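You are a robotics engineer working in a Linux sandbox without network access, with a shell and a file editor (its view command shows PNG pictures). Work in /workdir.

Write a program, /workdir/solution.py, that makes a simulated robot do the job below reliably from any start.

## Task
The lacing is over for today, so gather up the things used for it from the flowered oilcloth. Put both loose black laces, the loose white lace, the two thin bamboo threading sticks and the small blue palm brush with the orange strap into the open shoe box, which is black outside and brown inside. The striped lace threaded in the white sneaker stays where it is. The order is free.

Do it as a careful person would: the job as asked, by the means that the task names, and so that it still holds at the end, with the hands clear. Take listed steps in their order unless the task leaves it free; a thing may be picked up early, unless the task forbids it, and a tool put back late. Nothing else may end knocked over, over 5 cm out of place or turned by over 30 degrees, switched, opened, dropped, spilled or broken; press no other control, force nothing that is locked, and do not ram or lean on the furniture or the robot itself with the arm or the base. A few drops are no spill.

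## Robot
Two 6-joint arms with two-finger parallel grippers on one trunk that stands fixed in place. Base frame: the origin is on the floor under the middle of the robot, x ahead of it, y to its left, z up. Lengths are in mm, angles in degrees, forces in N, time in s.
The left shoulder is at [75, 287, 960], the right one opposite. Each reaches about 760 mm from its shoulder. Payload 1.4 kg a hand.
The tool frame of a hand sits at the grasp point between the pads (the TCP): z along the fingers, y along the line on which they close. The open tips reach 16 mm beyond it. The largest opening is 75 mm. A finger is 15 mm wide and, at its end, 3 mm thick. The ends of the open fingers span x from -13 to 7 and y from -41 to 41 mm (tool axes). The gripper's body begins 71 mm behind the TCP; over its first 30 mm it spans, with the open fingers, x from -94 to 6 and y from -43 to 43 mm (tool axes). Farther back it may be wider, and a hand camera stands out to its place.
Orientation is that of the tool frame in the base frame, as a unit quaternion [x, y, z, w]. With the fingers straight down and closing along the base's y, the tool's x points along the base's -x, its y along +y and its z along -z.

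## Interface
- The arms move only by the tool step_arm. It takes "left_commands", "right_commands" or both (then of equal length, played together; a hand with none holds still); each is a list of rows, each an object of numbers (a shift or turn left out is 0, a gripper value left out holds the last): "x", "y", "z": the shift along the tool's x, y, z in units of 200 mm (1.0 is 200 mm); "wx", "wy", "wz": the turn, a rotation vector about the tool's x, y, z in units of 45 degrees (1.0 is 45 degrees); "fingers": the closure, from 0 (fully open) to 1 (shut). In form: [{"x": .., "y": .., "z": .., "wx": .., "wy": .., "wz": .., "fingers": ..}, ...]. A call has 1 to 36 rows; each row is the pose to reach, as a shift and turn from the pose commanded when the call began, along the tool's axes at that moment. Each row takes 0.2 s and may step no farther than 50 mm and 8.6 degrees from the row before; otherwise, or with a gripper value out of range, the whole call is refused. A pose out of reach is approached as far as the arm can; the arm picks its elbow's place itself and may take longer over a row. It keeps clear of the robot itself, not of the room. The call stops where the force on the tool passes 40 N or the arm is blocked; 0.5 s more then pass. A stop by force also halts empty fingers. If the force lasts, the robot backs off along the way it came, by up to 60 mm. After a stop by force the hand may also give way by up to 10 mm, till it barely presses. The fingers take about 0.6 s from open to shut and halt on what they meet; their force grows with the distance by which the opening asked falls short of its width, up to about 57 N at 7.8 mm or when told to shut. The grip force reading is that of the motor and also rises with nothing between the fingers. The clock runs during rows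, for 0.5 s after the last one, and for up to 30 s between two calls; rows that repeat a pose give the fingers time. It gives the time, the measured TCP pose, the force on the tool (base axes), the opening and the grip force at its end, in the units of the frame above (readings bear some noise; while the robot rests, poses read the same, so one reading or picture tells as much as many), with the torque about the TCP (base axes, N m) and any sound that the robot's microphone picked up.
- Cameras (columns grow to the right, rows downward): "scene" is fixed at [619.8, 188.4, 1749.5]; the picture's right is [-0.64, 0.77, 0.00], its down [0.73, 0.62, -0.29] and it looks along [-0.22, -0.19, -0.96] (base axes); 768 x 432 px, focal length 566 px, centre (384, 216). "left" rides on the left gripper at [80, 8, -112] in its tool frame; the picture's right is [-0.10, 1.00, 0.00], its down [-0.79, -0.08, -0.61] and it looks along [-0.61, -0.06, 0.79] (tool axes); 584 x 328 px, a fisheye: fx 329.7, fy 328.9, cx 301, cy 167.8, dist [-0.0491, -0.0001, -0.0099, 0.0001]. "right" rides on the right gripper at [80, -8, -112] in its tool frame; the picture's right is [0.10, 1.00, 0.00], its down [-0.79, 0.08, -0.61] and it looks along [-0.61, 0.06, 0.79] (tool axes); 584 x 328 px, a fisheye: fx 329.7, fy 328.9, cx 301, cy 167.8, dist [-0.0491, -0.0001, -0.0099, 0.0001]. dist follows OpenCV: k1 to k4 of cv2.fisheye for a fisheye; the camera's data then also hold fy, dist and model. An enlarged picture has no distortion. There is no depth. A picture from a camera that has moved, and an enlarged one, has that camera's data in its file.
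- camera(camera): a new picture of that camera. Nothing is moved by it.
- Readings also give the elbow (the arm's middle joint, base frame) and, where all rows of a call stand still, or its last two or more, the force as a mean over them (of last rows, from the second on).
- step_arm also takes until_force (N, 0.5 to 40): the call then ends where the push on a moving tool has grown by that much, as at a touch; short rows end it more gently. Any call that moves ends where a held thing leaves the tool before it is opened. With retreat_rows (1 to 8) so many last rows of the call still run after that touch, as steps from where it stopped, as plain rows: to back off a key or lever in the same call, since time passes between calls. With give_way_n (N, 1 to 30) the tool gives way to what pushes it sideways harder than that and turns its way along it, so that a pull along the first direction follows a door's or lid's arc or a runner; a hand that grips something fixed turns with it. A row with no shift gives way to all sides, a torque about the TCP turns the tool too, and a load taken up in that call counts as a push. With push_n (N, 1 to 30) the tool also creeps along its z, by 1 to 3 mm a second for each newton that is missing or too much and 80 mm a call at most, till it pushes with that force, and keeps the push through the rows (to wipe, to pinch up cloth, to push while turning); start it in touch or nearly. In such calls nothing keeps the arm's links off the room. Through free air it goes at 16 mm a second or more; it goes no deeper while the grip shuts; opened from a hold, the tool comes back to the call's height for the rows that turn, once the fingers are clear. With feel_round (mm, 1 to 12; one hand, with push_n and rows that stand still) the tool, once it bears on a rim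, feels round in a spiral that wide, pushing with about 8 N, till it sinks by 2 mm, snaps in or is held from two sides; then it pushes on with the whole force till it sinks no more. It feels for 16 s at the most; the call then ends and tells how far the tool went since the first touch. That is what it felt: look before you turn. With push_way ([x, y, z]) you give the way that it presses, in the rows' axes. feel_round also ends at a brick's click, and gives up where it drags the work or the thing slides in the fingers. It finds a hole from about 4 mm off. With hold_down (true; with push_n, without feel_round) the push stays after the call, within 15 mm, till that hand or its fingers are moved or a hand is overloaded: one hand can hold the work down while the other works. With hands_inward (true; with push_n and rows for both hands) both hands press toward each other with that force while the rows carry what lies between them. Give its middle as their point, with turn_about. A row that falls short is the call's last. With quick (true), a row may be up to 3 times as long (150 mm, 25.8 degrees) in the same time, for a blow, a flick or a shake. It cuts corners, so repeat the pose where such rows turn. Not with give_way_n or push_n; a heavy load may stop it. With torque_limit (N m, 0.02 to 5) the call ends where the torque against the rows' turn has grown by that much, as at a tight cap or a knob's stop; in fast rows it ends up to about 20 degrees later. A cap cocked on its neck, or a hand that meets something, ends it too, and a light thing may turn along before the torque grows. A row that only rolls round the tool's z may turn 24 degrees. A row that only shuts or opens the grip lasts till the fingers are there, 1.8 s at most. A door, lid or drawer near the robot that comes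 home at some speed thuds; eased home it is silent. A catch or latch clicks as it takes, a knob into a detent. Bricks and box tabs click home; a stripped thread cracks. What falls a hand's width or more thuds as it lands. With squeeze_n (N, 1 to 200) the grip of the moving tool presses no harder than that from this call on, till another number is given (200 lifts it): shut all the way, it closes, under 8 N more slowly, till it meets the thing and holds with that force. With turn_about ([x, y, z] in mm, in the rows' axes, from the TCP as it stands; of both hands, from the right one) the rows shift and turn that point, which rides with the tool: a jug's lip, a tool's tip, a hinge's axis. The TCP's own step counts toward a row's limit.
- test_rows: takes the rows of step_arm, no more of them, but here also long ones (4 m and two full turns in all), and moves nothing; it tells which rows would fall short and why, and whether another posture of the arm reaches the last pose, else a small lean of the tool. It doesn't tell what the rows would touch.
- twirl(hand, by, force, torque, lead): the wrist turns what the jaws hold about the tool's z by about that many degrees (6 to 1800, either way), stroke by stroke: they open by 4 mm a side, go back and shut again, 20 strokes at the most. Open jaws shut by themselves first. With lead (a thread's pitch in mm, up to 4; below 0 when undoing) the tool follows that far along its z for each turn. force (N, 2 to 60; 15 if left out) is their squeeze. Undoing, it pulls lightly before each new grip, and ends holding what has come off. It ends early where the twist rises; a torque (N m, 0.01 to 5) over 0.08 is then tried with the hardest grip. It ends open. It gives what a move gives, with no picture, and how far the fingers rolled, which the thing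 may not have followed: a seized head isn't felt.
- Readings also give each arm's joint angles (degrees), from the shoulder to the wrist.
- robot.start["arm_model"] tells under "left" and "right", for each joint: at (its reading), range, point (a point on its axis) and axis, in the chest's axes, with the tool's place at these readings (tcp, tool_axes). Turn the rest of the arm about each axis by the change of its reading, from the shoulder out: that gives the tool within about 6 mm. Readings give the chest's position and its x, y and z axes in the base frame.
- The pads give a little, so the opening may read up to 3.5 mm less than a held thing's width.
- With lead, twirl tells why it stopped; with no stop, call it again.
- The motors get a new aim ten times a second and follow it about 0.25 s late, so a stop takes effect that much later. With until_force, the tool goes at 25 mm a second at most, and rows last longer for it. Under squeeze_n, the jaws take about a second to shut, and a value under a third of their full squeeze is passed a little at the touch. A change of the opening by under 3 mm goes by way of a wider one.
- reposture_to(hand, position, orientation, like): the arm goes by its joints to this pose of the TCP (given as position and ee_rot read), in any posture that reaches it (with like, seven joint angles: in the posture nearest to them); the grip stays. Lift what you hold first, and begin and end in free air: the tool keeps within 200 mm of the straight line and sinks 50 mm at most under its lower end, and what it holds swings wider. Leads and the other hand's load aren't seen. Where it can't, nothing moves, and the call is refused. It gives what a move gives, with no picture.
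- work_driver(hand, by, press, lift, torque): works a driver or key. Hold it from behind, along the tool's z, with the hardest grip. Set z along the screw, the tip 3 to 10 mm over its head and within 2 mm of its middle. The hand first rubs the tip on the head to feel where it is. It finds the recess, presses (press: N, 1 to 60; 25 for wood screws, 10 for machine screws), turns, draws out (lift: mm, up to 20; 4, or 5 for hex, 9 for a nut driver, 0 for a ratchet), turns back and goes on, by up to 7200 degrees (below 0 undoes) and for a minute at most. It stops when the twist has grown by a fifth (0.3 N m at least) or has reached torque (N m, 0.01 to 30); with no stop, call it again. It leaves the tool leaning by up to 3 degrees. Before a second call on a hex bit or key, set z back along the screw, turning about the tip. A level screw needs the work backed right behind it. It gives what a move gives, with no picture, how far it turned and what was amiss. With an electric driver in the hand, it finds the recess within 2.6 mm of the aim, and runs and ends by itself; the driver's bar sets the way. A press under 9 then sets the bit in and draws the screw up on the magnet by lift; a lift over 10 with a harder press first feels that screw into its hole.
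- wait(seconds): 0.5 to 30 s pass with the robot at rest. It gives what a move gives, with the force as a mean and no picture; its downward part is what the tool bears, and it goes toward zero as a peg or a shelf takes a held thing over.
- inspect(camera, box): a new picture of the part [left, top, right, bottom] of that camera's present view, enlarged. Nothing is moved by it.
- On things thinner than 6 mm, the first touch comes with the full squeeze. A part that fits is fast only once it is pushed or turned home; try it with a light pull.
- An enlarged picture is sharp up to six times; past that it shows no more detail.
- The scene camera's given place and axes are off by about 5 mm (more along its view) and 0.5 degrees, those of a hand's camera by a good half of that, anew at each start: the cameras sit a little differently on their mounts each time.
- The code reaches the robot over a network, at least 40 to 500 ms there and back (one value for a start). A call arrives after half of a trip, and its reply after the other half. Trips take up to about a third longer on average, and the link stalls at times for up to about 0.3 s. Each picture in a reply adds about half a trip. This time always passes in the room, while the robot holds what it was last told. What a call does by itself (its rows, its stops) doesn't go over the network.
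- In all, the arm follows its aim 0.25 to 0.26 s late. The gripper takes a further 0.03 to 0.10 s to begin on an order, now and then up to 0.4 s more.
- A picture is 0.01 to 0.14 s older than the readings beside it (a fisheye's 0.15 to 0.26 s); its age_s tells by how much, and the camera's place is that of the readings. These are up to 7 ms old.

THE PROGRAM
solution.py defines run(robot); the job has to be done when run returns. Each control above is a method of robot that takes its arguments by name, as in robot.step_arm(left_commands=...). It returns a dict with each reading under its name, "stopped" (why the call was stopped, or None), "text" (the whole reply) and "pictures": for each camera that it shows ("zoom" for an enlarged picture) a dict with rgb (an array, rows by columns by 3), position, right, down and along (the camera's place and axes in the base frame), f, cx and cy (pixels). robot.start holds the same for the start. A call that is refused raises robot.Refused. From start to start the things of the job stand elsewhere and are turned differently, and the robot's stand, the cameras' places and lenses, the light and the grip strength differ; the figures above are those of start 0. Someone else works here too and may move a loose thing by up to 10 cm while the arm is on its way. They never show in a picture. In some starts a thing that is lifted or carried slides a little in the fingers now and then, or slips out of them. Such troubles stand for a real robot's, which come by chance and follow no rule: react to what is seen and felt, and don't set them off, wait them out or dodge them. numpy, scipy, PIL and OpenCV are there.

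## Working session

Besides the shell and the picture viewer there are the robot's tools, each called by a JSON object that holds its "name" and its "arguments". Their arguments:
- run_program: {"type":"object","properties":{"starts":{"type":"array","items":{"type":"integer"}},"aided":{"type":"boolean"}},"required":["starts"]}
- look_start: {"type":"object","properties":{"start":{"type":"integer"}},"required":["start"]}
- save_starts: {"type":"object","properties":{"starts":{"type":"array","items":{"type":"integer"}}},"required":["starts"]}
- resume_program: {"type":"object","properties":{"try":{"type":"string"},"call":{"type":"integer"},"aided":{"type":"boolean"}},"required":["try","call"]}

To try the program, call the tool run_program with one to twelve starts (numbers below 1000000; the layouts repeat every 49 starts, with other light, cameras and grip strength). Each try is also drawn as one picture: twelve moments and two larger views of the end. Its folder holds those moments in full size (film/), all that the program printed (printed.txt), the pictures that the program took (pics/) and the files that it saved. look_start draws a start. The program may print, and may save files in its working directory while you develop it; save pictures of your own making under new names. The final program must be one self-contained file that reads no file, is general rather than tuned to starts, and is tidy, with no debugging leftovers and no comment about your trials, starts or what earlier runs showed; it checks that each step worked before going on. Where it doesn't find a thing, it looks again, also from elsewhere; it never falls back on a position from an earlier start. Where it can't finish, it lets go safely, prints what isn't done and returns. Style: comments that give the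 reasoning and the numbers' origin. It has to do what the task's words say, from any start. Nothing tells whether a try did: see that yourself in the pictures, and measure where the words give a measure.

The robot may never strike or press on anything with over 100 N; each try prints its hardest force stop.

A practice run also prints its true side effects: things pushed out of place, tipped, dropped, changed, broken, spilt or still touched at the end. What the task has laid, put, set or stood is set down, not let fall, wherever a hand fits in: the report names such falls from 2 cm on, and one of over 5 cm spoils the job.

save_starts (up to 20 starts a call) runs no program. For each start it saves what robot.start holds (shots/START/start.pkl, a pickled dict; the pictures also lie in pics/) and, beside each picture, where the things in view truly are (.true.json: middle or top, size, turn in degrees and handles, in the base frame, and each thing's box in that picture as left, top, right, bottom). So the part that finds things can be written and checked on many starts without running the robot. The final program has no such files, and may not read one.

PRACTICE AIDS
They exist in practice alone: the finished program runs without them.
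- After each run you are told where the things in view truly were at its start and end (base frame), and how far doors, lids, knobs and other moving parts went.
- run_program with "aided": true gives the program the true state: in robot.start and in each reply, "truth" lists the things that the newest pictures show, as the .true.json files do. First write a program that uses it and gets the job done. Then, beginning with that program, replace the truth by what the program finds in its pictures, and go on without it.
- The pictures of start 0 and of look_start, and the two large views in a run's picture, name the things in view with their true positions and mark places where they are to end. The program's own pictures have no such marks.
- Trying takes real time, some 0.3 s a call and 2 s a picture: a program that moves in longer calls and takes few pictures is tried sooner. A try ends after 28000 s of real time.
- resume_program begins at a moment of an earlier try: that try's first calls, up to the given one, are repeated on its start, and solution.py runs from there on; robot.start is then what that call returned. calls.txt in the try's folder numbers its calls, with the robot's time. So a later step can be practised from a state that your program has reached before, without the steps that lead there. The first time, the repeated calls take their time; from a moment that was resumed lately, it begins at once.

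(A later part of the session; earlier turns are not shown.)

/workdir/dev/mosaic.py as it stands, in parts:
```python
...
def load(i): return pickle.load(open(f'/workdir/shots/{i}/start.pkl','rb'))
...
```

View /workdir/v/m1.png

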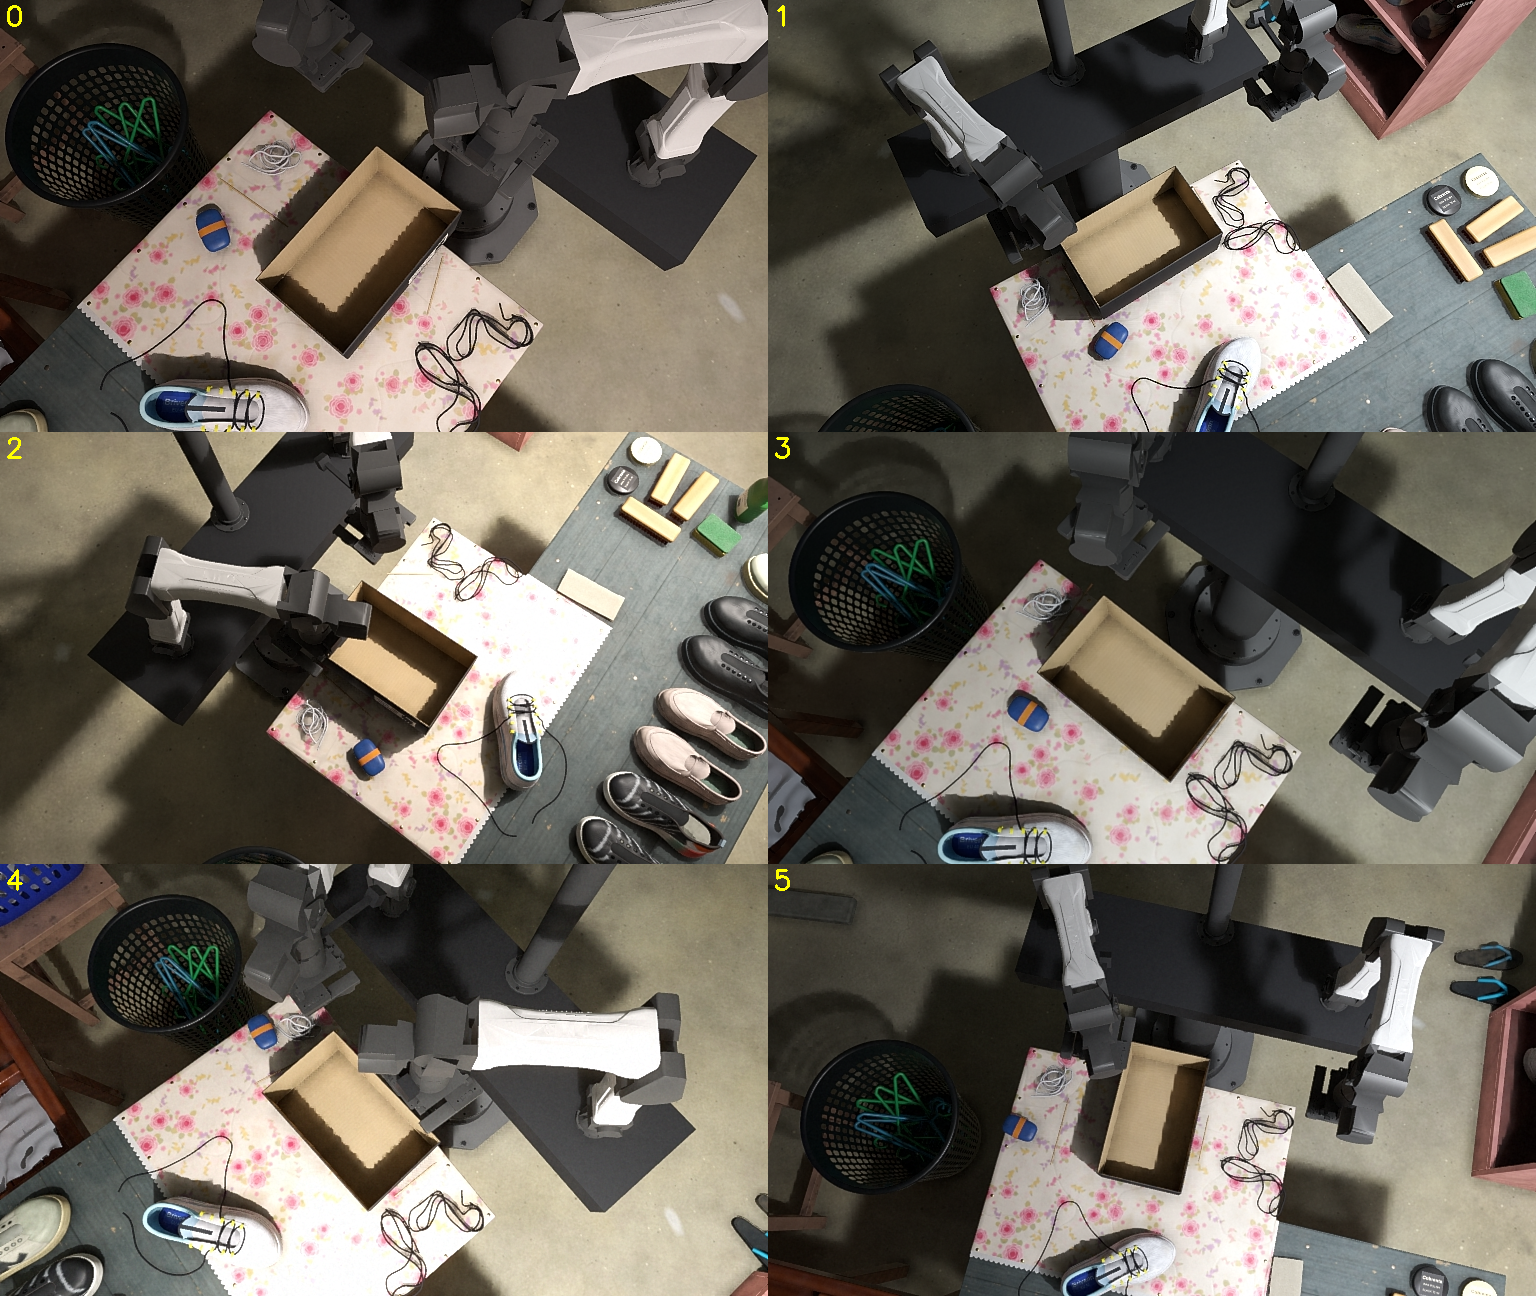

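```bash
cd /workdir; cat > dev/layout.py <<'E'
import json,pickle,numpy as np,cv2,sys
def truth(i):
    T={}
    for c in ['scene','left','right']:
        for t in json.load(open(f'/workdir/shots/{i}/pics/000_{c}.true.json'))['things']:
            T[(t['name'],tuple(t['centre']))]=t
    return list(T.values())
def rect(t):
    a=np.radians(t['yaw']);u=np.array([np.cos(a),np.sin(a)]);v=np.array([-u[1],u[0]]);c=np.array(t['centre'][:2]);s=t['size']
    return np.array([c+sx*u*s[0]/2+sy*v*s[1]/2 for sx,sy in[(1,1),(1,-1),(-1,-1),(-1,1)]])
if __name__=='__main__':
  ims=[]
  for i in range(40):
    im=np.full((300,400,3),255,np.uint8)
    P=lambda p:(int((400-p[1])/2*16),int((780-p[0])/2*16))
    T=truth(i)
    box=[t for t in T if t['name']=='shoe box'][0]; B=rect(box).astype(np.float32)
    s=f'{i:2d} size {box["size"]}'
    for t in T:
        pts=rect(t) if 'size' in t else np.array(t['corners'])[:,:2]
        col={'shoe box':(0,80,160),'black lace':(0,0,0),'white lace':(160,160,160),'blue palm brush':(255,0,0)}.get(t['name'],(0,160,0))
        cv2.polylines(im,[np.array([P(p) for p in pts])],True,col,1,cv2.LINE_AA,4)
        if 'stick' in t['name']:
            a=(pts[0]+pts[1])/2;b=(pts[2]+pts[3])/2
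            s+=f" {t['name'][:6]} {t['size']} d(ends,mid)="+str([int(-cv2.pointPolygonTest(B,tuple(map(float,q)),True)) for q in (a,(a+b)/2,b)])+f" tilt {t['tilt']} {t['foot_top_z']}"
    print(s)
    cv2.putText(im,str(i),(5,20),0,0.6,(0,0,255),1); cv2.rectangle(im,(0,0),(399,299),(200,200,200))
    ims.append(im)
  for k in range(2):
    cv2.imwrite(f'/workdir/v/lay{k}.png',np.vstack([np.hstack(ims[k*20+r*4:k*20+r*4+4]) for r in range(5)]))
E
python3 dev/layout.py
```

```text
 0 size [311.0, 191.0, 116.0] bamboo [170.0, 4.0, 4.0] d(ends,mid)=[53, 138, 223] tilt 0 [720.0, 724.0] short  [115.0, 4.0, 4.0] d(ends,mid)=[59, 37, 15] tilt 0 [720.0, 724.0]
 1 size [311.0, 191.0, 116.0] bamboo [170.0, 4.0, 4.0] d(ends,mid)=[14, 18, 23] tilt 0 [720.0, 724.0] short  [115.0, 4.0, 4.0] d(ends,mid)=[31, 35, 39] tilt 0 [720.0, 724.0]
 2 size [311.0, 191.0, 116.0] bamboo [170.0, 4.0, 4.0] d(ends,mid)=[35, 25, 15] tilt 0 [720.0, 724.0] short  [115.0, 4.0, 4.0] d(ends,mid)=[149, 117, 85] tilt 0 [720.0, 724.0]
 3 size [311.0, 191.0, 116.0] bamboo [170.0, 4.0, 4.0] d(ends,mid)=[50, 59, 73] tilt 0 [720.0, 724.0] short  [115.0, 4.0, 4.0] d(ends,mid)=[8, 10, 12] tilt 0 [720.0, 724.0]
 4 size [311.0, 191.0, 116.0] bamboo [170.0, 4.0, 4.0] d(ends,mid)=[65, 44, 23] tilt 0 [720.0, 724.0] short  [115.0, 4.0, 4.0] d(ends,mid)=[22, 17, 12] tilt 0 [720.0, 724.0]
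 5 size [311.0, 191.0, 116.0] bamboo [170.0, 4.0, 4.0] d(ends,mid)=[122, 122, 122] tilt 0 [720.0, 724.0] short  [115.0, 4.0, 4.0] d(ends,mid)=[28, 28, 28] tilt 0 [720.0, 724.0]
 6 size [311.0, 191.0, 116.0] bamboo [170.0, 4.0, 4.0] d(ends,mid)=[111, 95, 79] tilt 0 [720.0, 724.0] short  [115.0, 4.0, 4.0] d(ends,mid)=[77, 54, 32] tilt 0 [720.0, 724.0]
 7 size [311.0, 191.0, 116.0] bamboo [170.0, 4.0, 4.0] d(ends,mid)=[42, 12, 26] tilt 0 [720.0, 724.0] short  [115.0, 4.0, 4.0] d(ends,mid)=[91, 65, 39] tilt 0 [720.0, 724.0]
 8 size [311.0, 191.0, 116.0] bamboo [170.0, 4.0, 4.0] d(ends,mid)=[29, 51, 73] tilt 0 [720.0, 724.0] short  [115.0, 4.0, 4.0] d(ends,mid)=[45, 48, 51] tilt 0 [720.0, 724.0]
 9 size [311.0, 191.0, 116.0] bamboo [170.0, 4.0, 4.0] d(ends,mid)=[7, 24, 42] tilt 0 [720.0, 724.0] short  [115.0, 4.0, 4.0] d(ends,mid)=[109, 81, 54] tilt 0 [720.0, 724.0]
10 size [311.0, 191.0, 116.0] bamboo [170.0, 4.0, 4.0] d(ends,mid)=[52, 36, 20] tilt 0 [720.0, 724.0] short  [115.0, 4.0, 4.0] d(ends,mid)=[50, 76, 101] tilt 0 [720.0, 724.0]
11 size [311.0, 191.0, 116.0] bamboo [170.0, 4.0, 4.0] d(ends,mid)=[100, 67, 34] tilt 0 [720.0, 724.0] short  [115.0, 4.0, 4.0] d(ends,mid)=[37, 54, 70] tilt 0 [720.0, 724.0]
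12 size [311.0, 191.0, 116.0] bamboo [170.0, 4.0, 4.0] d(ends,mid)=[72, 66, 60] tilt 0 [720.0, 724.0] short  [115.0, 4.0, 4.0] d(ends,mid)=[65, 50, 35] tilt 0 [720.0, 724.0]
13 size [311.0, 191.0, 116.0] bamboo [170.0, 4.0, 4.0] d(ends,mid)=[38, 17, 23] tilt 0 [720.0, 724.0] short  [115.0, 4.0, 4.0] d(ends,mid)=[22, 12, 8] tilt 0 [720.0, 724.0]
14 size [311.0, 191.0, 116.0] bamboo [170.0, 4.0, 4.0] d(ends,mid)=[236, 151, 67] tilt 0 [720.0, 724.0] short  [115.0, 4.0, 4.0] d(ends,mid)=[114, 88, 61] tilt 0 [720.0, 724.0]
15 size [311.0, 191.0, 116.0] bamboo [170.0, 4.0, 4.0] d(ends,mid)=[40, 27, 14] tilt 0 [720.0, 724.0] short  [115.0, 4.0, 4.0] d(ends,mid)=[147, 92, 36] tilt 0 [720.0, 724.0]
16 size [311.0, 191.0, 116.0] bamboo [170.0, 4.0, 4.0] d(ends,mid)=[60, 15, 18] tilt 0 [720.0, 724.0] short  [115.0, 4.0, 4.0] d(ends,mid)=[52, 14, 12] tilt 0 [720.0, 724.0]
17 size [311.0, 191.0, 116.0] bamboo [170.0, 4.0, 4.0] d(ends,mid)=[43, 71, 111] tilt 0 [720.0, 724.0] short  [115.0, 4.0, 4.0] d(ends,mid)=[84, 78, 72] tilt 0 [720.0, 724.0]
18 size [311.0, 191.0, 116.0] bamboo [170.0, 4.0, 4.0] d(ends,mid)=[86, 171, 256] tilt 0 [720.0, 724.0] short  [115.0, 4.0, 4.0] d(ends,mid)=[48, 53, 58] tilt 0 [720.0, 724.0]
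19 size [311.0, 191.0, 116.0] bamboo [170.0, 4.0, 4.0] d(ends,mid)=[46, 60, 73] tilt 0 [720.0, 724.0] short  [115.0, 4.0, 4.0] d(ends,mid)=[62, 79, 96] tilt 0 [720.0, 724.0]
20 size [311.0, 191.0, 116.0] bamboo [170.0, 4.0, 4.0] d(ends,mid)=[70, 58, 46] tilt 0 [720.0, 724.0] short  [115.0, 4.0, 4.0] d(ends,mid)=[110, 89, 77] tilt 0 [720.0, 724.0]
21 size [311.0, 191.0, 116.0] bamboo [170.0, 4.0, 4.0] d(ends,mid)=[28, 28, 29] tilt 0 [720.0, 724.0] short  [115.0, 4.0, 4.0] d(ends,mid)=[24, 21, 18] tilt 0 [720.0, 724.0]
22 size [311.0, 191.0, 116.0] bamboo [170.0, 4.0, 4.0] d(ends,mid)=[38, 68, 98] tilt 0 [720.0, 724.0] short  [115.0, 4.0, 4.0] d(ends,mid)=[36, 31, 29] tilt 0 [720.0, 724.0]
23 size [311.0, 191.0, 116.0] bamboo [170.0, 4.0, 4.0] d(ends,mid)=[25, 23, 54] tilt 0 [720.0, 724.0] short  [115.0, 4.0, 4.0] d(ends,mid)=[38, 50, 63] tilt 0 [720.0, 724.0]
24 size [311.0, 191.0, 116.0] bamboo [170.0, 4.0, 4.0] d(ends,mid)=[47, 68, 88] tilt 0 [720.0, 724.0] short  [115.0, 4.0, 4.0] d(ends,mid)=[62, 56, 50] tilt 0 [720.0, 724.0]
25 size [311.0, 191.0, 116.0] bamboo [170.0, 4.0, 4.0] d(ends,mid)=[54, 47, 39] tilt 0 [720.0, 724.0] short  [115.0, 4.0, 4.0] d(ends,mid)=[70, 82, 94] tilt 0 [720.0, 724.0]
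26 size [311.0, 191.0, 116.0] bamboo [170.0, 4.0, 4.0] d(ends,mid)=[46, 33, 20] tilt 0 [720.0, 724.0] short  [115.0, 4.0, 4.0] d(ends,mid)=[105, 92, 79] tilt 0 [720.0, 724.0]
27 size [311.0, 191.0, 116.0] bamboo [170.0, 4.0, 4.0] d(ends,mid)=[53, 50, 47] tilt 0 [720.0, 724.0] short  [115.0, 4.0, 4.0] d(ends,mid)=[157, 141, 125] tilt 0 [720.0, 724.0]
28 size [311.0, 191.0, 116.0] bamboo [170.0, 4.0, 4.0] d(ends,mid)=[71, 74, 77] tilt 0 [720.0, 724.0] short  [115.0, 4.0, 4.0] d(ends,mid)=[35, 28, 21] tilt 0 [720.0, 724.0]
29 size [311.0, 191.0, 116.0] bamboo [170.0, 4.0, 4.0] d(ends,mid)=[91, 62, 33] tilt 0 [720.0, 724.0] short  [115.0, 4.0, 4.0] d(ends,mid)=[98, 78, 59] tilt 0 [720.0, 724.0]
30 size [311.0, 191.0, 116.0] bamboo [170.0, 4.0, 4.0] d(ends,mid)=[67, 64, 61] tilt 0 [720.0, 724.0] short  [115.0, 4.0, 4.0] d(ends,mid)=[26, 22, 18] tilt 0 [720.0, 724.0]
31 size [311.0, 191.0, 116.0] bamboo [170.0, 4.0, 4.0] d(ends,mid)=[143, 103, 67] tilt 0 [720.0, 724.0] short  [115.0, 4.0, 4.0] d(ends,mid)=[69, 42, 15] tilt 0 [720.0, 724.0]
32 size [311.0, 191.0, 116.0] bamboo [170.0, 4.0, 4.0] d(ends,mid)=[43, 45, 63] tilt 0 [720.0, 724.0] short  [115.0, 4.0, 4.0] d(ends,mid)=[69, 50, 32] tilt 0 [720.0, 724.0]
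33 size [311.0, 191.0, 116.0] bamboo [170.0, 4.0, 4.0] d(ends,mid)=[41, 41, 41] tilt 0 [720.0, 724.0] short  [115.0, 4.0, 4.0] d(ends,mid)=[58, 44, 30] tilt 0 [720.0, 724.0]
34 size [311.0, 191.0, 116.0] bamboo [170.0, 4.0, 4.0] d(ends,mid)=[93, 68, 43] tilt 0 [720.0, 724.0] short  [115.0, 4.0, 4.0] d(ends,mid)=[71, 45, 19] tilt 0 [720.0, 724.0]
35 size [311.0, 191.0, 116.0] bamboo [170.0, 4.0, 4.0] d(ends,mid)=[110, 62, 14] tilt 0 [720.0, 724.0] short  [115.0, 4.0, 4.0] d(ends,mid)=[80, 57, 34] tilt 0 [720.0, 724.0]
36 size [311.0, 191.0, 116.0] bamboo [170.0, 4.0, 4.0] d(ends,mid)=[138, 123, 111] tilt 0 [720.0, 724.0] short  [115.0, 4.0, 4.0] d(ends,mid)=[20, 50, 80] tilt 0 [720.0, 724.0]
37 size [311.0, 191.0, 116.0] bamboo [170.0, 4.0, 4.0] d(ends,mid)=[72, 91, 110] tilt 0 [720.0, 724.0] short  [115.0, 4.0, 4.0] d(ends,mid)=[40, 36, 32] tilt 0 [720.0, 724.0]
38 size [311.0, 191.0, 116.0] bamboo [170.0, 4.0, 4.0] d(ends,mid)=[111, 85, 59] tilt 0 [720.0, 724.0] short  [115.0, 4.0, 4.0] d(ends,mid)=[14, 50, 86] tilt 0 [720.0, 724.0]
39 size [311.0, 191.0, 116.0] bamboo [170.0, 4.0, 4.0] d(ends,mid)=[50, 69, 88] tilt 0 [720.0, 724.0] short  [115.0, 4.0, 4.0] d(ends,mid)=[19, 60, 101] tilt 0 [720.0, 724.0]
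```

View /workdir/v/lay0.png

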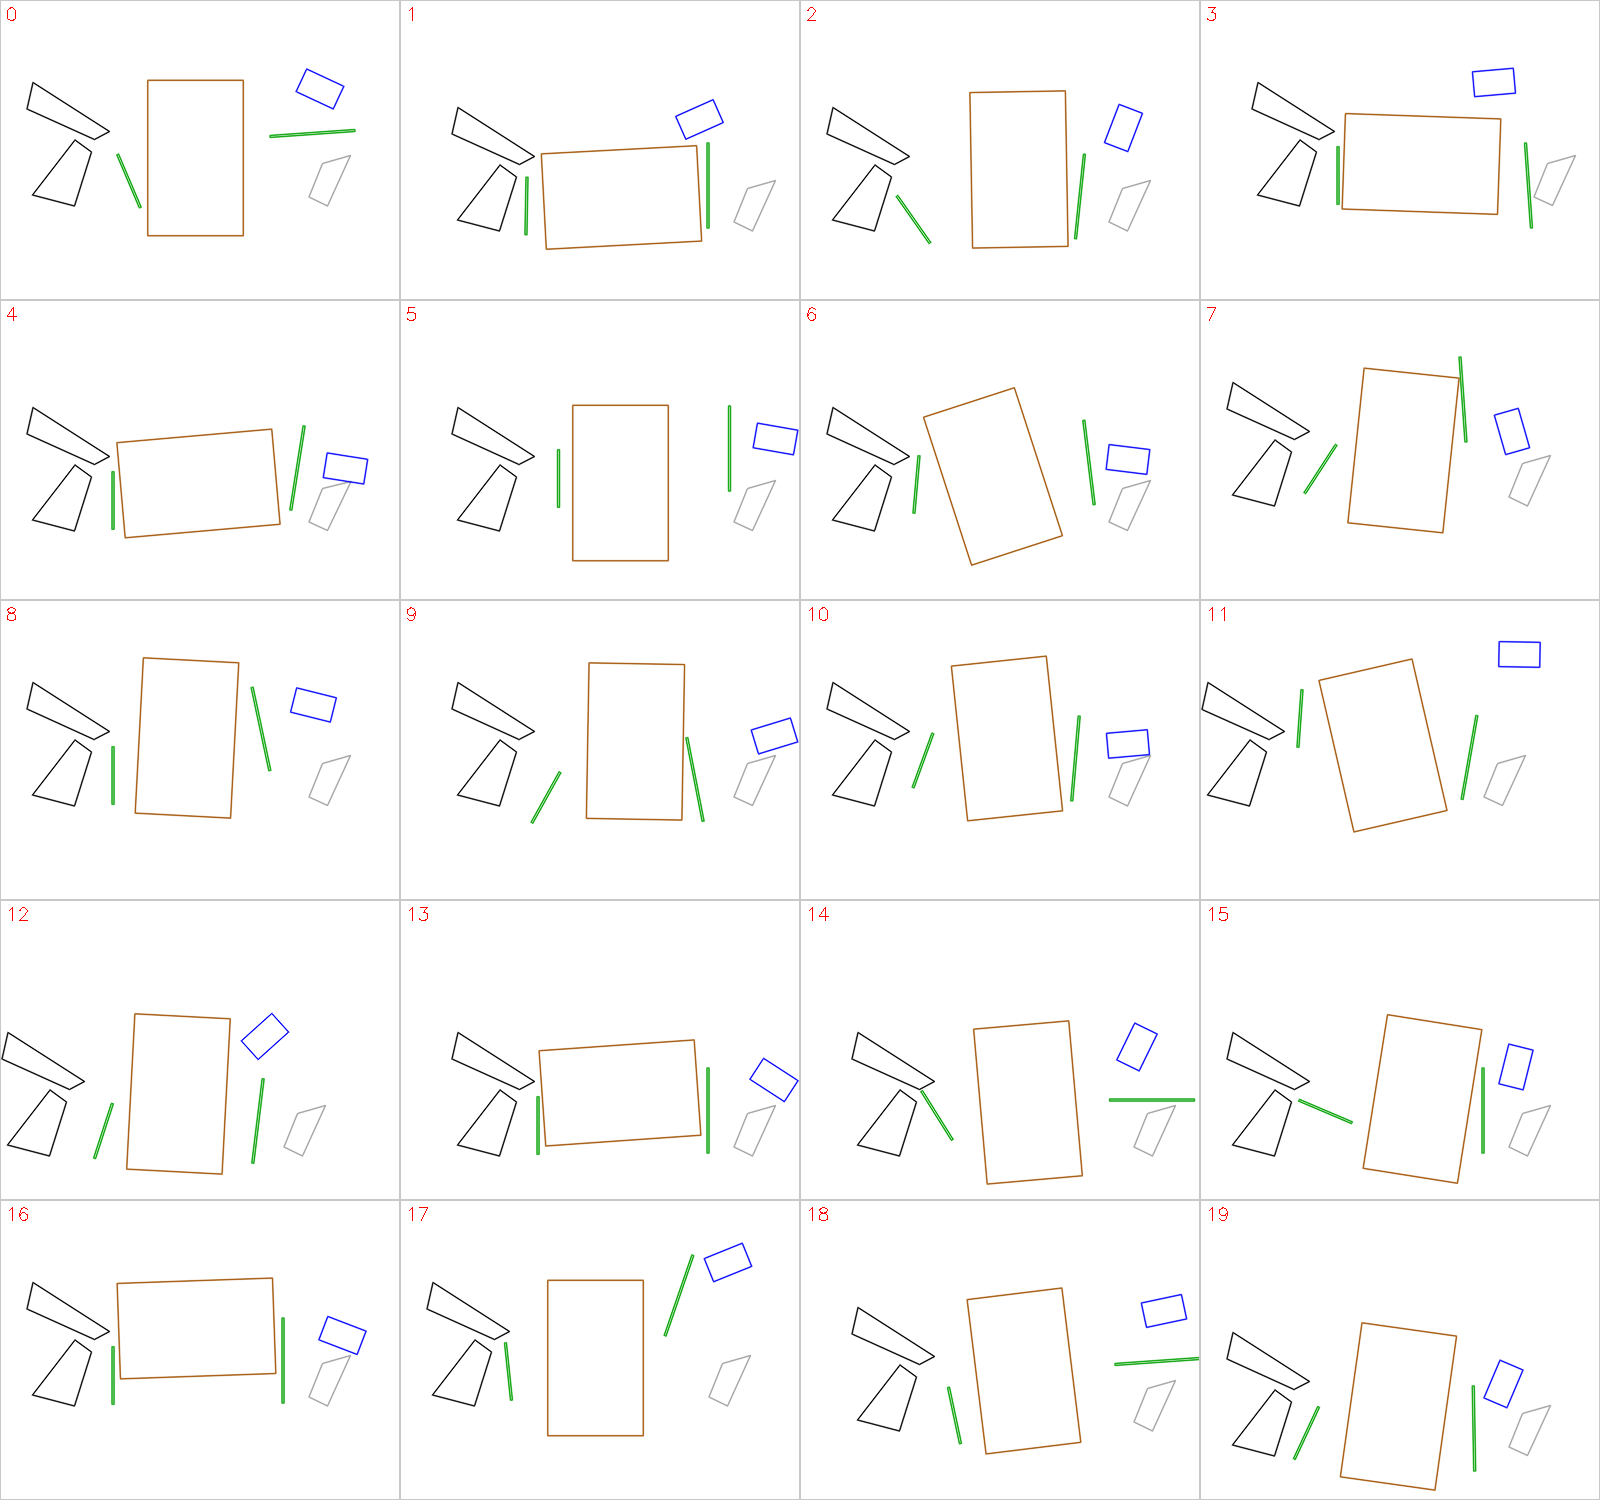

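View /workdir/v/lay1.png

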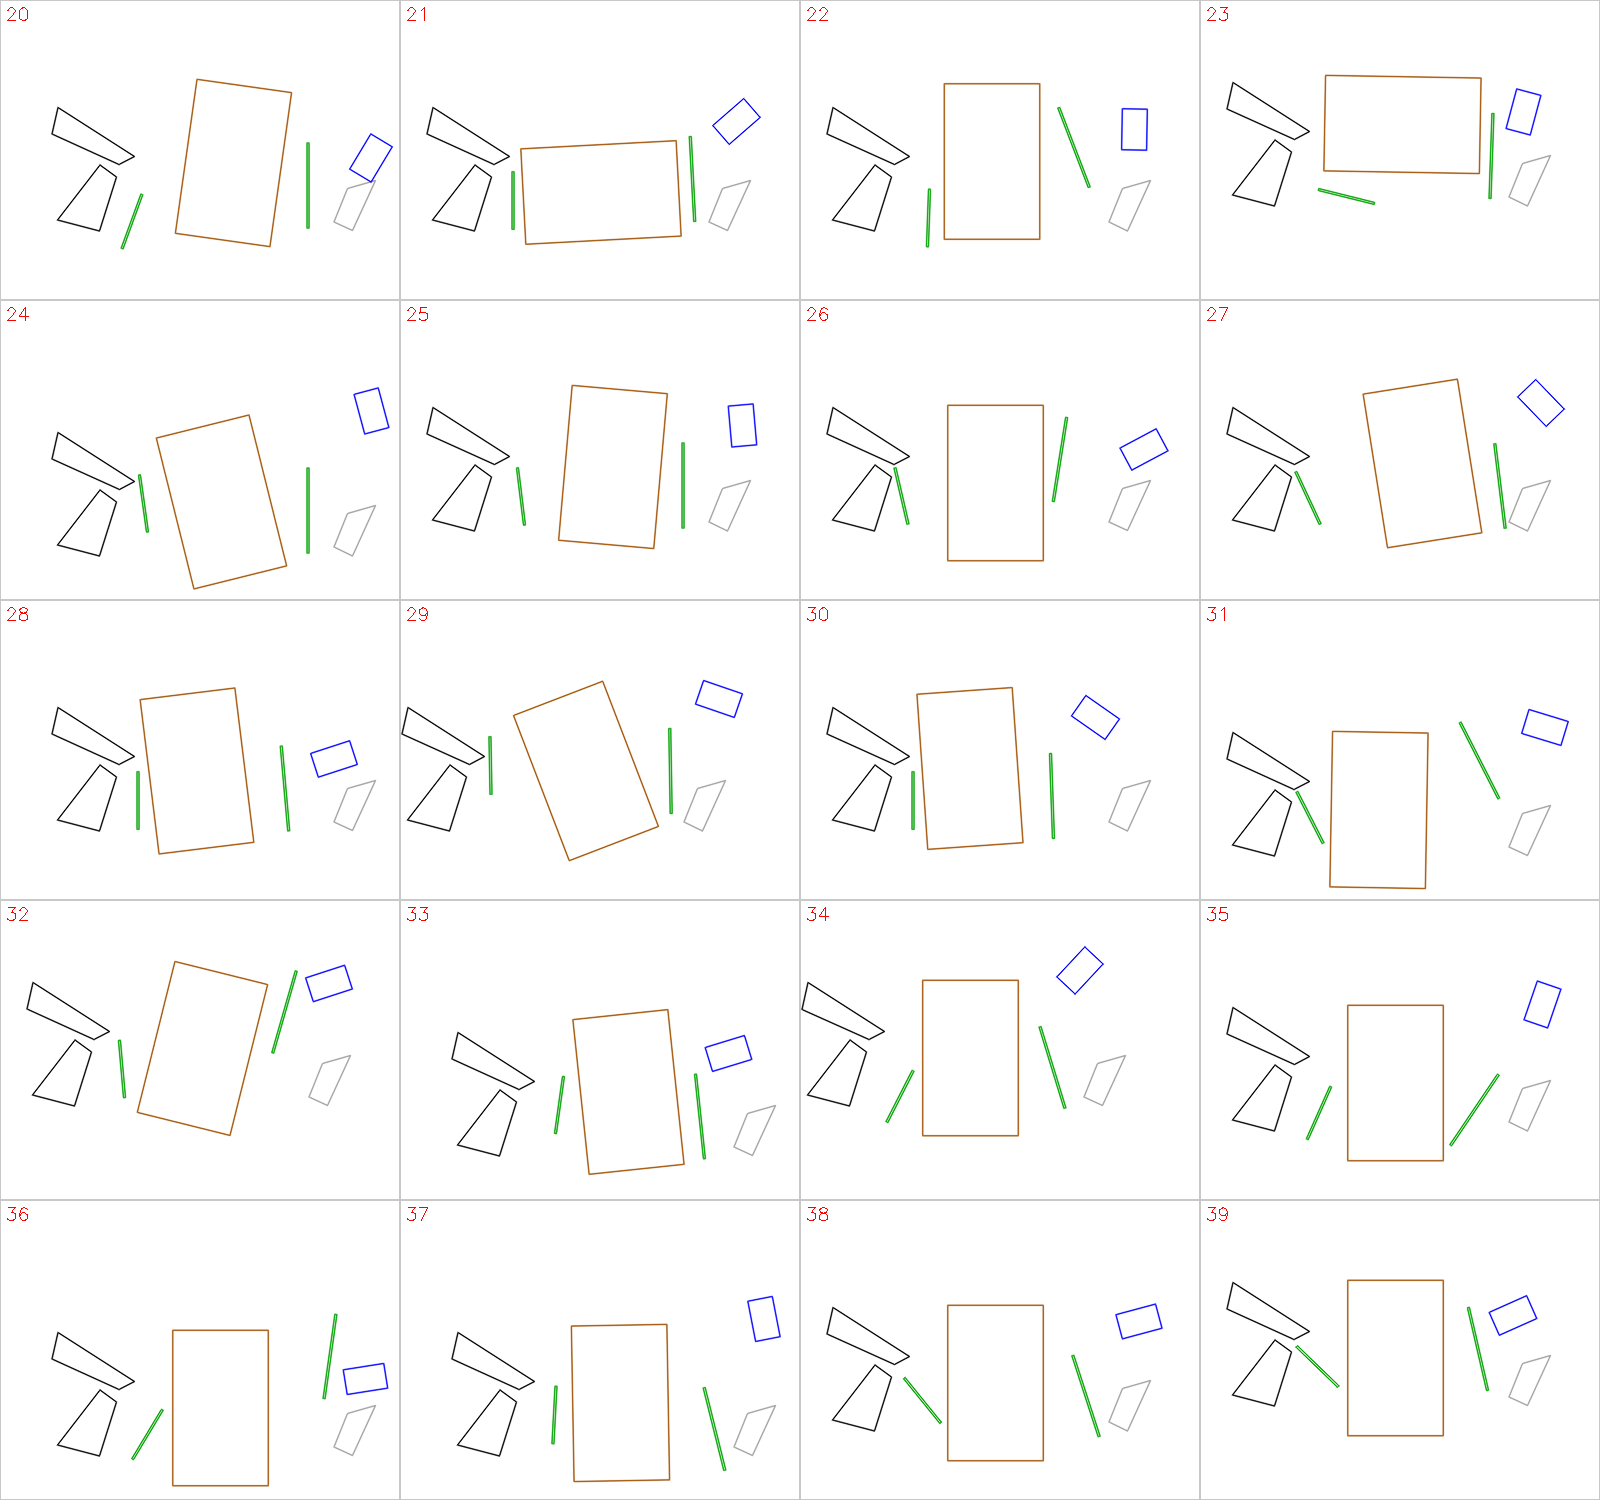

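```bash
cd /workdir; cat > dev/base.py <<'E'
import pickle, time
import numpy as np, cv2
from scipy.spatial.transform import Rotation as Rot
DOWN=np.array([[-1.,0,0],[0,1,0],[0,0,-1]])
def Rz(a): return Rot.from_euler('z',a,degrees=True).as_matrix()
def Rx(a): return Rot.from_euler('x',a,degrees=True).as_matrix()
def Ry(a): return Rot.from_euler('y',a,degrees=True).as_matrix()
LOG=[]
class Arm:
    def __init__(s,robot,side):
        s.robot=robot;s.side=side;s.r=robot.start
        s.p=np.array(s.r[side+'_position'],float);s.R=Rot.from_quat(s.r[side+'_ee_rot']).as_matrix()
    def rows(s,p,R,f=None,step=40,hold=0):
        d=s.R.T@(np.array(p)-s.p);w=Rot.from_matrix(s.R.T@R).as_rotvec(degrees=True)
        n=max(1,int(np.ceil(max(np.linalg.norm(d)/step,np.linalg.norm(w)/8))))
        rows=[]
        for k in list(range(1,n+1))+[n]*hold:
            a=k/n
            r=dict(zip(('x','y','z','wx','wy','wz'),map(float,np.r_[d*a/200,w*a/45])))
            if f is not None: r['fingers']=f
            rows.append(r)
        return rows
    def go(s,p,R=None,f=None,step=40,hold=0,**kw):
        R=s.R if R is None else R
        r=s.robot.step_arm(**{s.side+'_commands':s.rows(p,R,f,step,hold)},**kw)
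        s.r=r;s.p=np.array(p,float);s.R=R
        q=np.array(r[s.side+'_position']);Q=Rot.from_quat(r[s.side+'_ee_rot']).as_matrix()
        print(s.side,'t',r['time'],'cmd',np.round(s.p,1),'err',np.round(q-s.p,1),'rot',np.round(Rot.from_matrix(Q@R.T).as_rotvec(degrees=True),1),'F',r[s.side+'_force'],'gap',r[s.side+'_finger_gap'],r[s.side+'_gripper_force'],r['stopped'],list(r.get('pictures',{})))
        LOG.append(dict(r,cmd=(s.side,s.p.copy(),s.R.copy())))
        return r
def keep(r,tag=None):
    LOG.append(dict(r,tag=tag));return r
def dump():
    pickle.dump(LOG,open('log.pkl','wb'))
E
cat dev/base.py > solution.py; cat >> solution.py <<'E'
def run(robot):
    L=Arm(robot,'left');R=Arm(robot,'right')
    r=keep(robot.inspect(camera='scene',box=[192,108,384,216]),'z1'); print(r['text']); print({k:(v if k!='rgb' else v.shape) for k,v in r['pictures']['zoom'].items()}); print(r.keys())
    r=keep(robot.inspect(camera='scene',box=[400,270,560,430]),'z2'); print({k:(v if k!='rgb' else v.shape) for k,v in r['pictures']['zoom'].items()})
    r=R.go([480,-250,900],DOWN); print(r['text'])
    r=keep(robot.camera(camera='right'),'r1'); print(r['text'])
    r=keep(robot.inspect(camera='right',box=[0,0,584,328]),'rz1'); print({k:(v if k!='rgb' else v.shape) for k,v in r['pictures']['zoom'].items()})
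    r=keep(robot.inspect(camera='right',box=[150,60,450,230]),'rz2'); print({k:(v if k!='rgb' else v.shape) for k,v in r['pictures']['zoom'].items()})
    r=R.go([480,-250,900],DOWN,f=1.0,hold=4)
    r=keep(robot.inspect(camera='right',box=[150,60,450,230]),'rz3')
    print(robot.test_rows(right_commands=R.rows([480,-250,740],DOWN@Rz(170)))['text'])
    dump()
E
```

```text
(no output)
```

{"name": "run_program", "arguments": {"starts": [0]}}

```text
start 0: the program ran to its end; ended at 5 s after 9 calls; force stops 0; side effects: none; picture: runs/004_start0/film.png
truly, at the start (base frame, mm): black lace middle [420.0, 271.0, 725.0]; shoe box middle [465.0, 10.0, 778.0], turned 180.0 degrees; black lace middle [545.0, 275.0, 725.0]; bamboo lacing stick middle [514.0, -224.0, 722.0], turned 94.0 degrees; short bamboo stick middle [419.0, 143.0, 722.0], turned 23.0 degrees; white lace middle [419.0, -253.0, 727.0]; blue palm brush middle [603.0, -239.0, 735.0], turned 65.0 degrees
truly, at the end (base frame, mm): black lace middle [420.0, 271.0, 725.0]; shoe box middle [465.0, 10.0, 778.0], turned 180.0 degrees; black lace middle [545.0, 275.0, 725.0]; bamboo lacing stick middle [514.0, -224.0, 722.0], turned 94.0 degrees; short bamboo stick middle [419.0, 143.0, 722.0], turned 23.0 degrees; white lace middle [419.0, -253.0, 727.0]; blue palm brush middle [603.0, -239.0, 735.0], turned 65.0 degrees; striped lace middle [821.0, -47.0, 750.0]; white sneaker middle [809.0, 5.0, 773.0], turned 126.0 degrees
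4.00 times; it has an f, cx and cy of its own
{'position': array([ 619.8,  188.4, 1749.5]), 'right': array([-0.6441,  0.765 ,  0.    ]), 'down': array([ 0.7314,  0.6158, -0.2931]), 'along': array([-0.2242, -0.1888, -0.9561]), 'f': 2262.0, 'cx': 768.0, 'cy': 432.0, 'age_s': 0.091, 'rgb': (432, 768, 3)}
dict_keys(['stopped', 'text', '4.00 times; it has an f, cx and cy of its own', 'pictures'])
{'position': array([ 619.8,  188.4, 1749.5]), 'right': array([-0.6441,  0.765 ,  0.    ]), 'down': array([ 0.7314,  0.6158, -0.2931]), 'along': array([-0.2242, -0.1888, -0.9561]), 'f': 1526.9, 'cx': 124.8, 'cy': -145.8, 'age_s': 0.077, 'rgb': (432, 768, 3)}
right t 2.2 cmd [ 480. -250.  900.] err [1.5 2.  2.5] rot [-0.1 -0.3  0. ] F [-11.8, -0.8, -2.2] gap 75.1 0.1 None []
time: 2.2
left_position: [250.8, 105.1, 1027.5]
left_ee_rot: [0.001, 1.0, -0.004, -0.001]
left_force: [0.4, -0.3, 0.4]
left_wrist_torque: [-0.02, -0.01, 0.0]
left_finger_gap: 75.1
left_gripper_force: 0.0
left_joint angles: [39.5, 8.0, 0.0, 85.2, 86.6, 89.6, 39.4]
left_elbow: [104.1, 264.0, 1220.9]
right_position: [481.5, -248.0, 902.5]
right_ee_rot: [0.0, 1.0, -0.001, 0.003]
right_force: [-11.8, -0.8, -2.2]
right_wrist_torque: [-0.06, -0.03, -0.08]
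right_finger_gap: 75.1
right_gripper_force: 0.1
right_joint angles: [6.4, 47.5, 0.0, 55.2, 76.9, 90.2, 6.4]
right_elbow: [273.1, -276.0, 1137.9]
right joints allow a turn about the tool's z of: [110.0, -130.0]
chest position: [0.3, 0.0, 960.0]
chest axes: [[1.0, 0.0, 0.0], [0.0, 1.0, 0.0], [0.0, 0.0, 1.0]]
taken
{'position': array([ 400.7, -256. , 1013.9]), 'right': array([-9.910e-02,  9.951e-01, -4.000e-04]), 'down': array([0.7818, 0.0781, 0.6187]), 'along': array([ 0.6157,  0.061 , -0.7857]), 'f': 136.1, 'cx': 291.8, 'cy': 291.8, 'age_s': 0.206, 'rgb': (584, 584, 3)}
{'position': array([ 400.7, -256. , 1013.9]), 'right': array([-9.910e-02,  9.951e-01, -4.000e-04]), 'down': array([0.7817, 0.0781, 0.6188]), 'along': array([ 0.6158,  0.061 , -0.7856]), 'f': 561.5, 'cx': 294.1, 'cy': 338.3, 'age_s': 0.202, 'rgb': (584, 584, 3)}
right t 4.8 cmd [ 480. -250.  900.] err [2.2 1.5 1.6] rot [ 0.  -0.5 -0.1] F [0.1, 1.0, 0.3] gap 0.0 44.7 None []
right hand would fall short: row 16, 17, 18, 19, 20, 21, 22 (row 16: joint 6 at its end (1 is at the shoulder); short by 6.0 mm and 7.0 degrees; no clear posture reaches the last pose from here)
```

```bash
cd /workdir; ls -R runs/004_start0; cat runs/004_start0/calls.txt; cd runs/004_start0/pics; python3 - <<'E'
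import cv2,glob,numpy as np
fs=sorted(glob.glob('*.png'));print(fs)
E
```

```text
runs/004_start0:
calls.txt
film
film.png
log.pkl
pics
printed.txt
solution.py

runs/004_start0/film:
00_0s.png
01_0s.png
02_0s.png
03_0s.png
04_0s.png
05_0s.png
06_5s.png
07_5s.png
08_5s.png
09_5s.png
10_5s.png
11_5s.png

runs/004_start0/pics:
000_left.json
000_left.png
000_right.json
000_right.png
000_scene.json
000_scene.png
001_zoom.json
001_zoom.png
002_zoom.json
002_zoom.png
004_right.json
004_right.png
005_zoom.json
005_zoom.png
006_zoom.json
006_zoom.png
008_zoom.json
008_zoom.png
1 0.1 s inspect
2 0.2 s inspect
3 2.2 s step_arm
4 2.3 s camera
5 2.4 s inspect
6 2.5 s inspect
7 4.8 s step_arm
8 4.8 s inspect
9 5.0 s test_rows
['000_left.png', '000_right.png', '000_scene.png', '001_zoom.png', '002_zoom.png', '004_right.png', '005_zoom.png', '006_zoom.png', '008_zoom.png']
```

View /workdir/runs/004_start0/film.png

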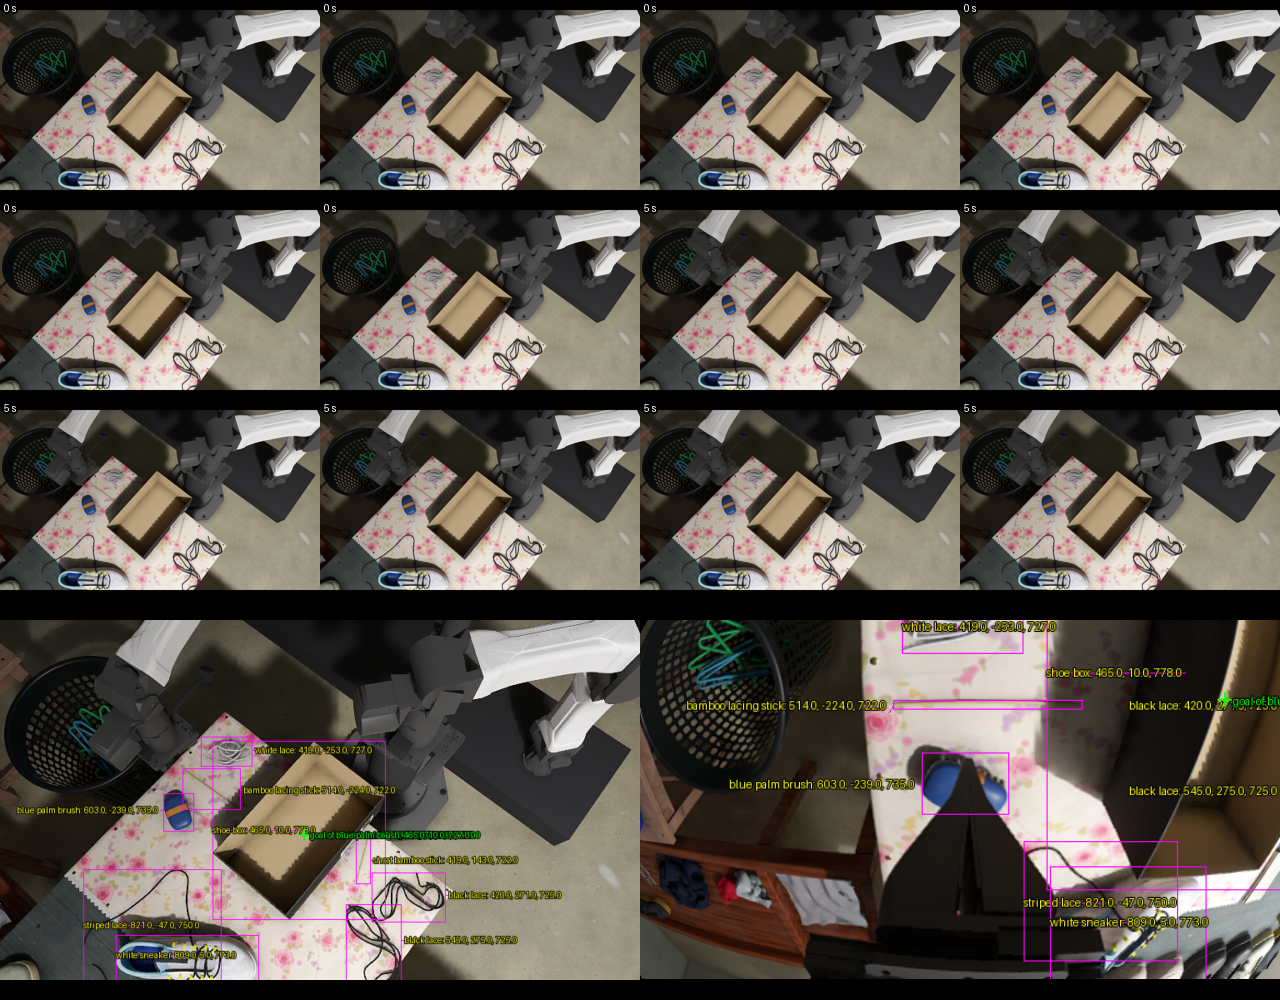

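```bash
cd /workdir/runs/004_start0/pics; python3 - <<'E'
import cv2,glob,numpy as np
a=np.hstack([cv2.imread('001_zoom.png'),cv2.imread('002_zoom.png')])
b=np.hstack([cv2.imread('005_zoom.png'),cv2.imread('006_zoom.png'),cv2.imread('008_zoom.png')])
a=np.pad(a,((0,0),(0,b.shape[1]-a.shape[1]),(0,0)))
cv2.imwrite('/workdir/v/a.png',np.vstack([a,b]))
E
```

```text
(no output)
```

View /workdir/v/a.png

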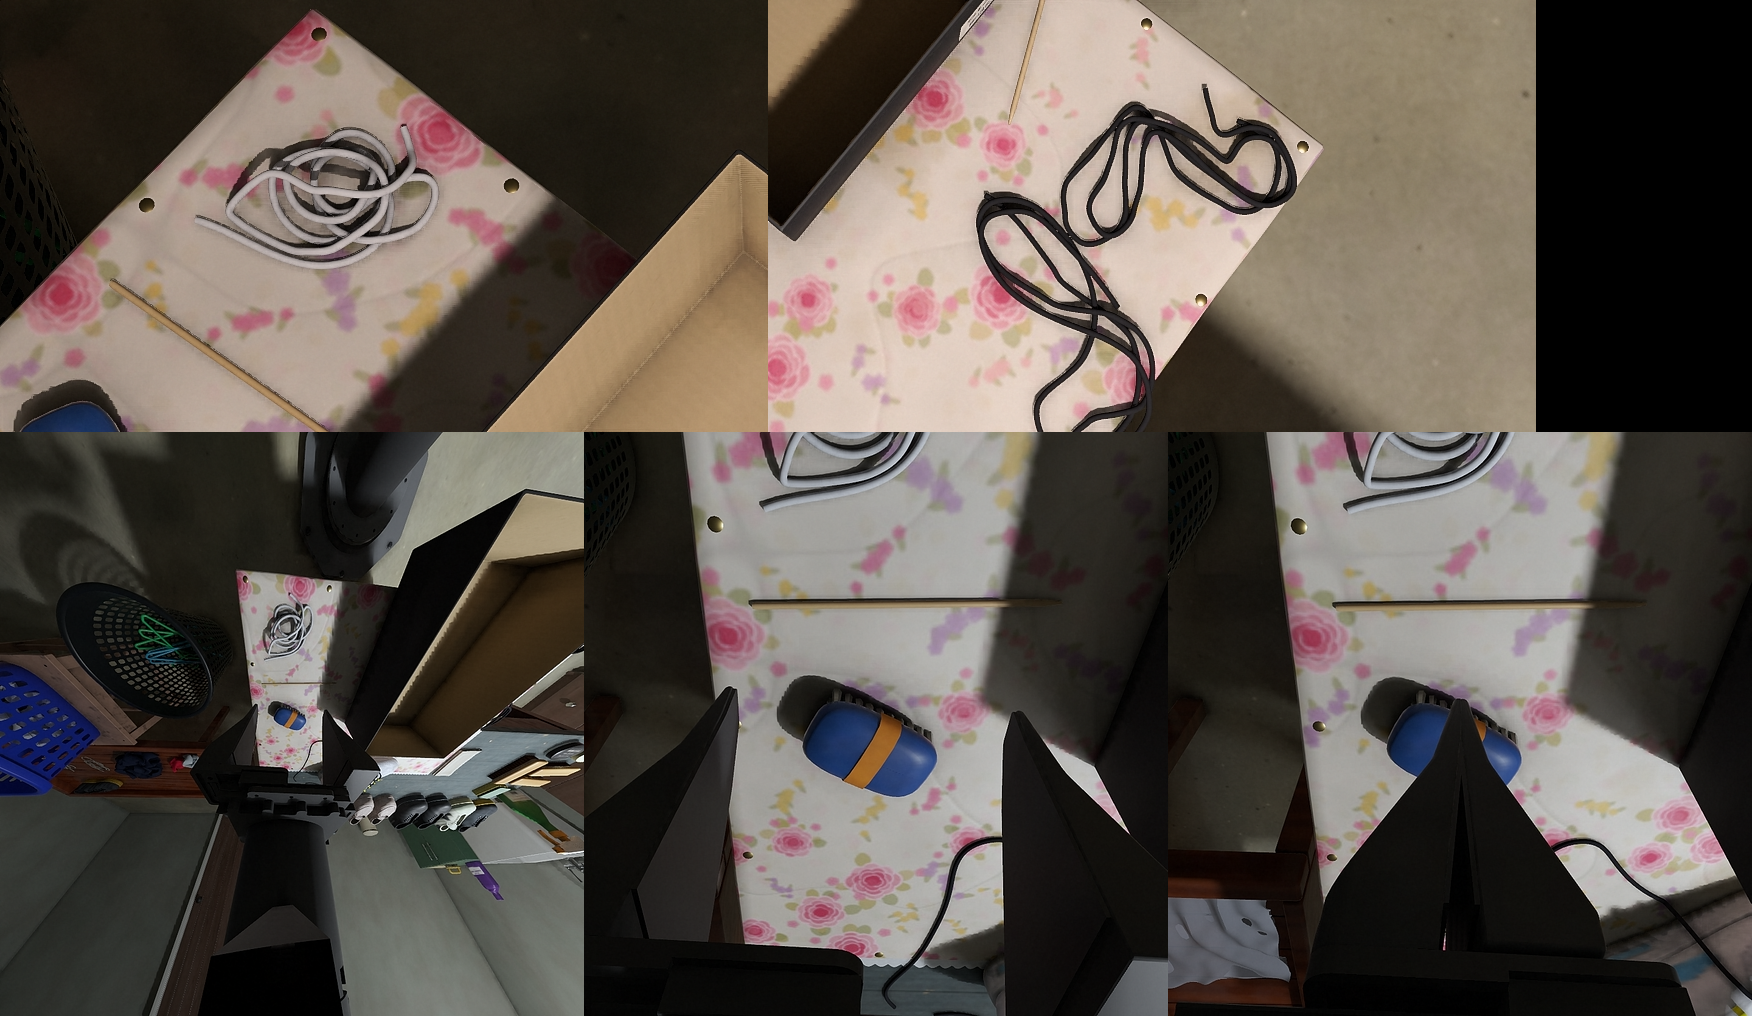

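```bash
cd /workdir; cat >> dev/base.py <<'E'
def proj(c,P):
    d=np.asarray(P,float)-c['position']
    z=d@c['along']
    return np.stack([c['cx']+c['f']*(d@c['right'])/z,c['cy']+c['f']*(d@c['down'])/z],-1)
E
cat dev/base.py > solution.py; cat >> solution.py <<'E'
def run(robot):
    L=Arm(robot,'left');R=Arm(robot,'right')
    sc=robot.start['pictures']['scene']
    R.go([250,-350,1030],DOWN)
    al=sc['along']
    P=sc['position']+al*640
    # tool z square to the camera's view
    z=-sc['right']*0.7+sc['down']*0.7; z=np.array([1,-0.45,0.]); z-=al*(z@al); z/=np.linalg.norm(z)
    x=-al; y=np.cross(z,x)
    B=np.c_[x,y,z]
    P=P+z*90
    print(P,B)
    for roll in (0,90,-90):
        try:
            Rr=B@Rz(roll)
            if roll==0:
                print(robot.test_rows(left_commands=L.rows(P,Rr))['text'])
            L.go(P,Rr,f=0.0,hold=3)
            for f in (0.0,0.85):
                r=L.go(P,Rr,f=f,hold=4)
                u=proj(sc,P-z*100)
                keep(robot.inspect(camera='scene',box=[int(u[0]-200),int(u[1]-112),int(u[0]+200),int(u[1]+112)]),f'roll{roll}_{f}')
        except robot.Refused as e: print(e)
    dump()
E
```

```text
(no output)
```

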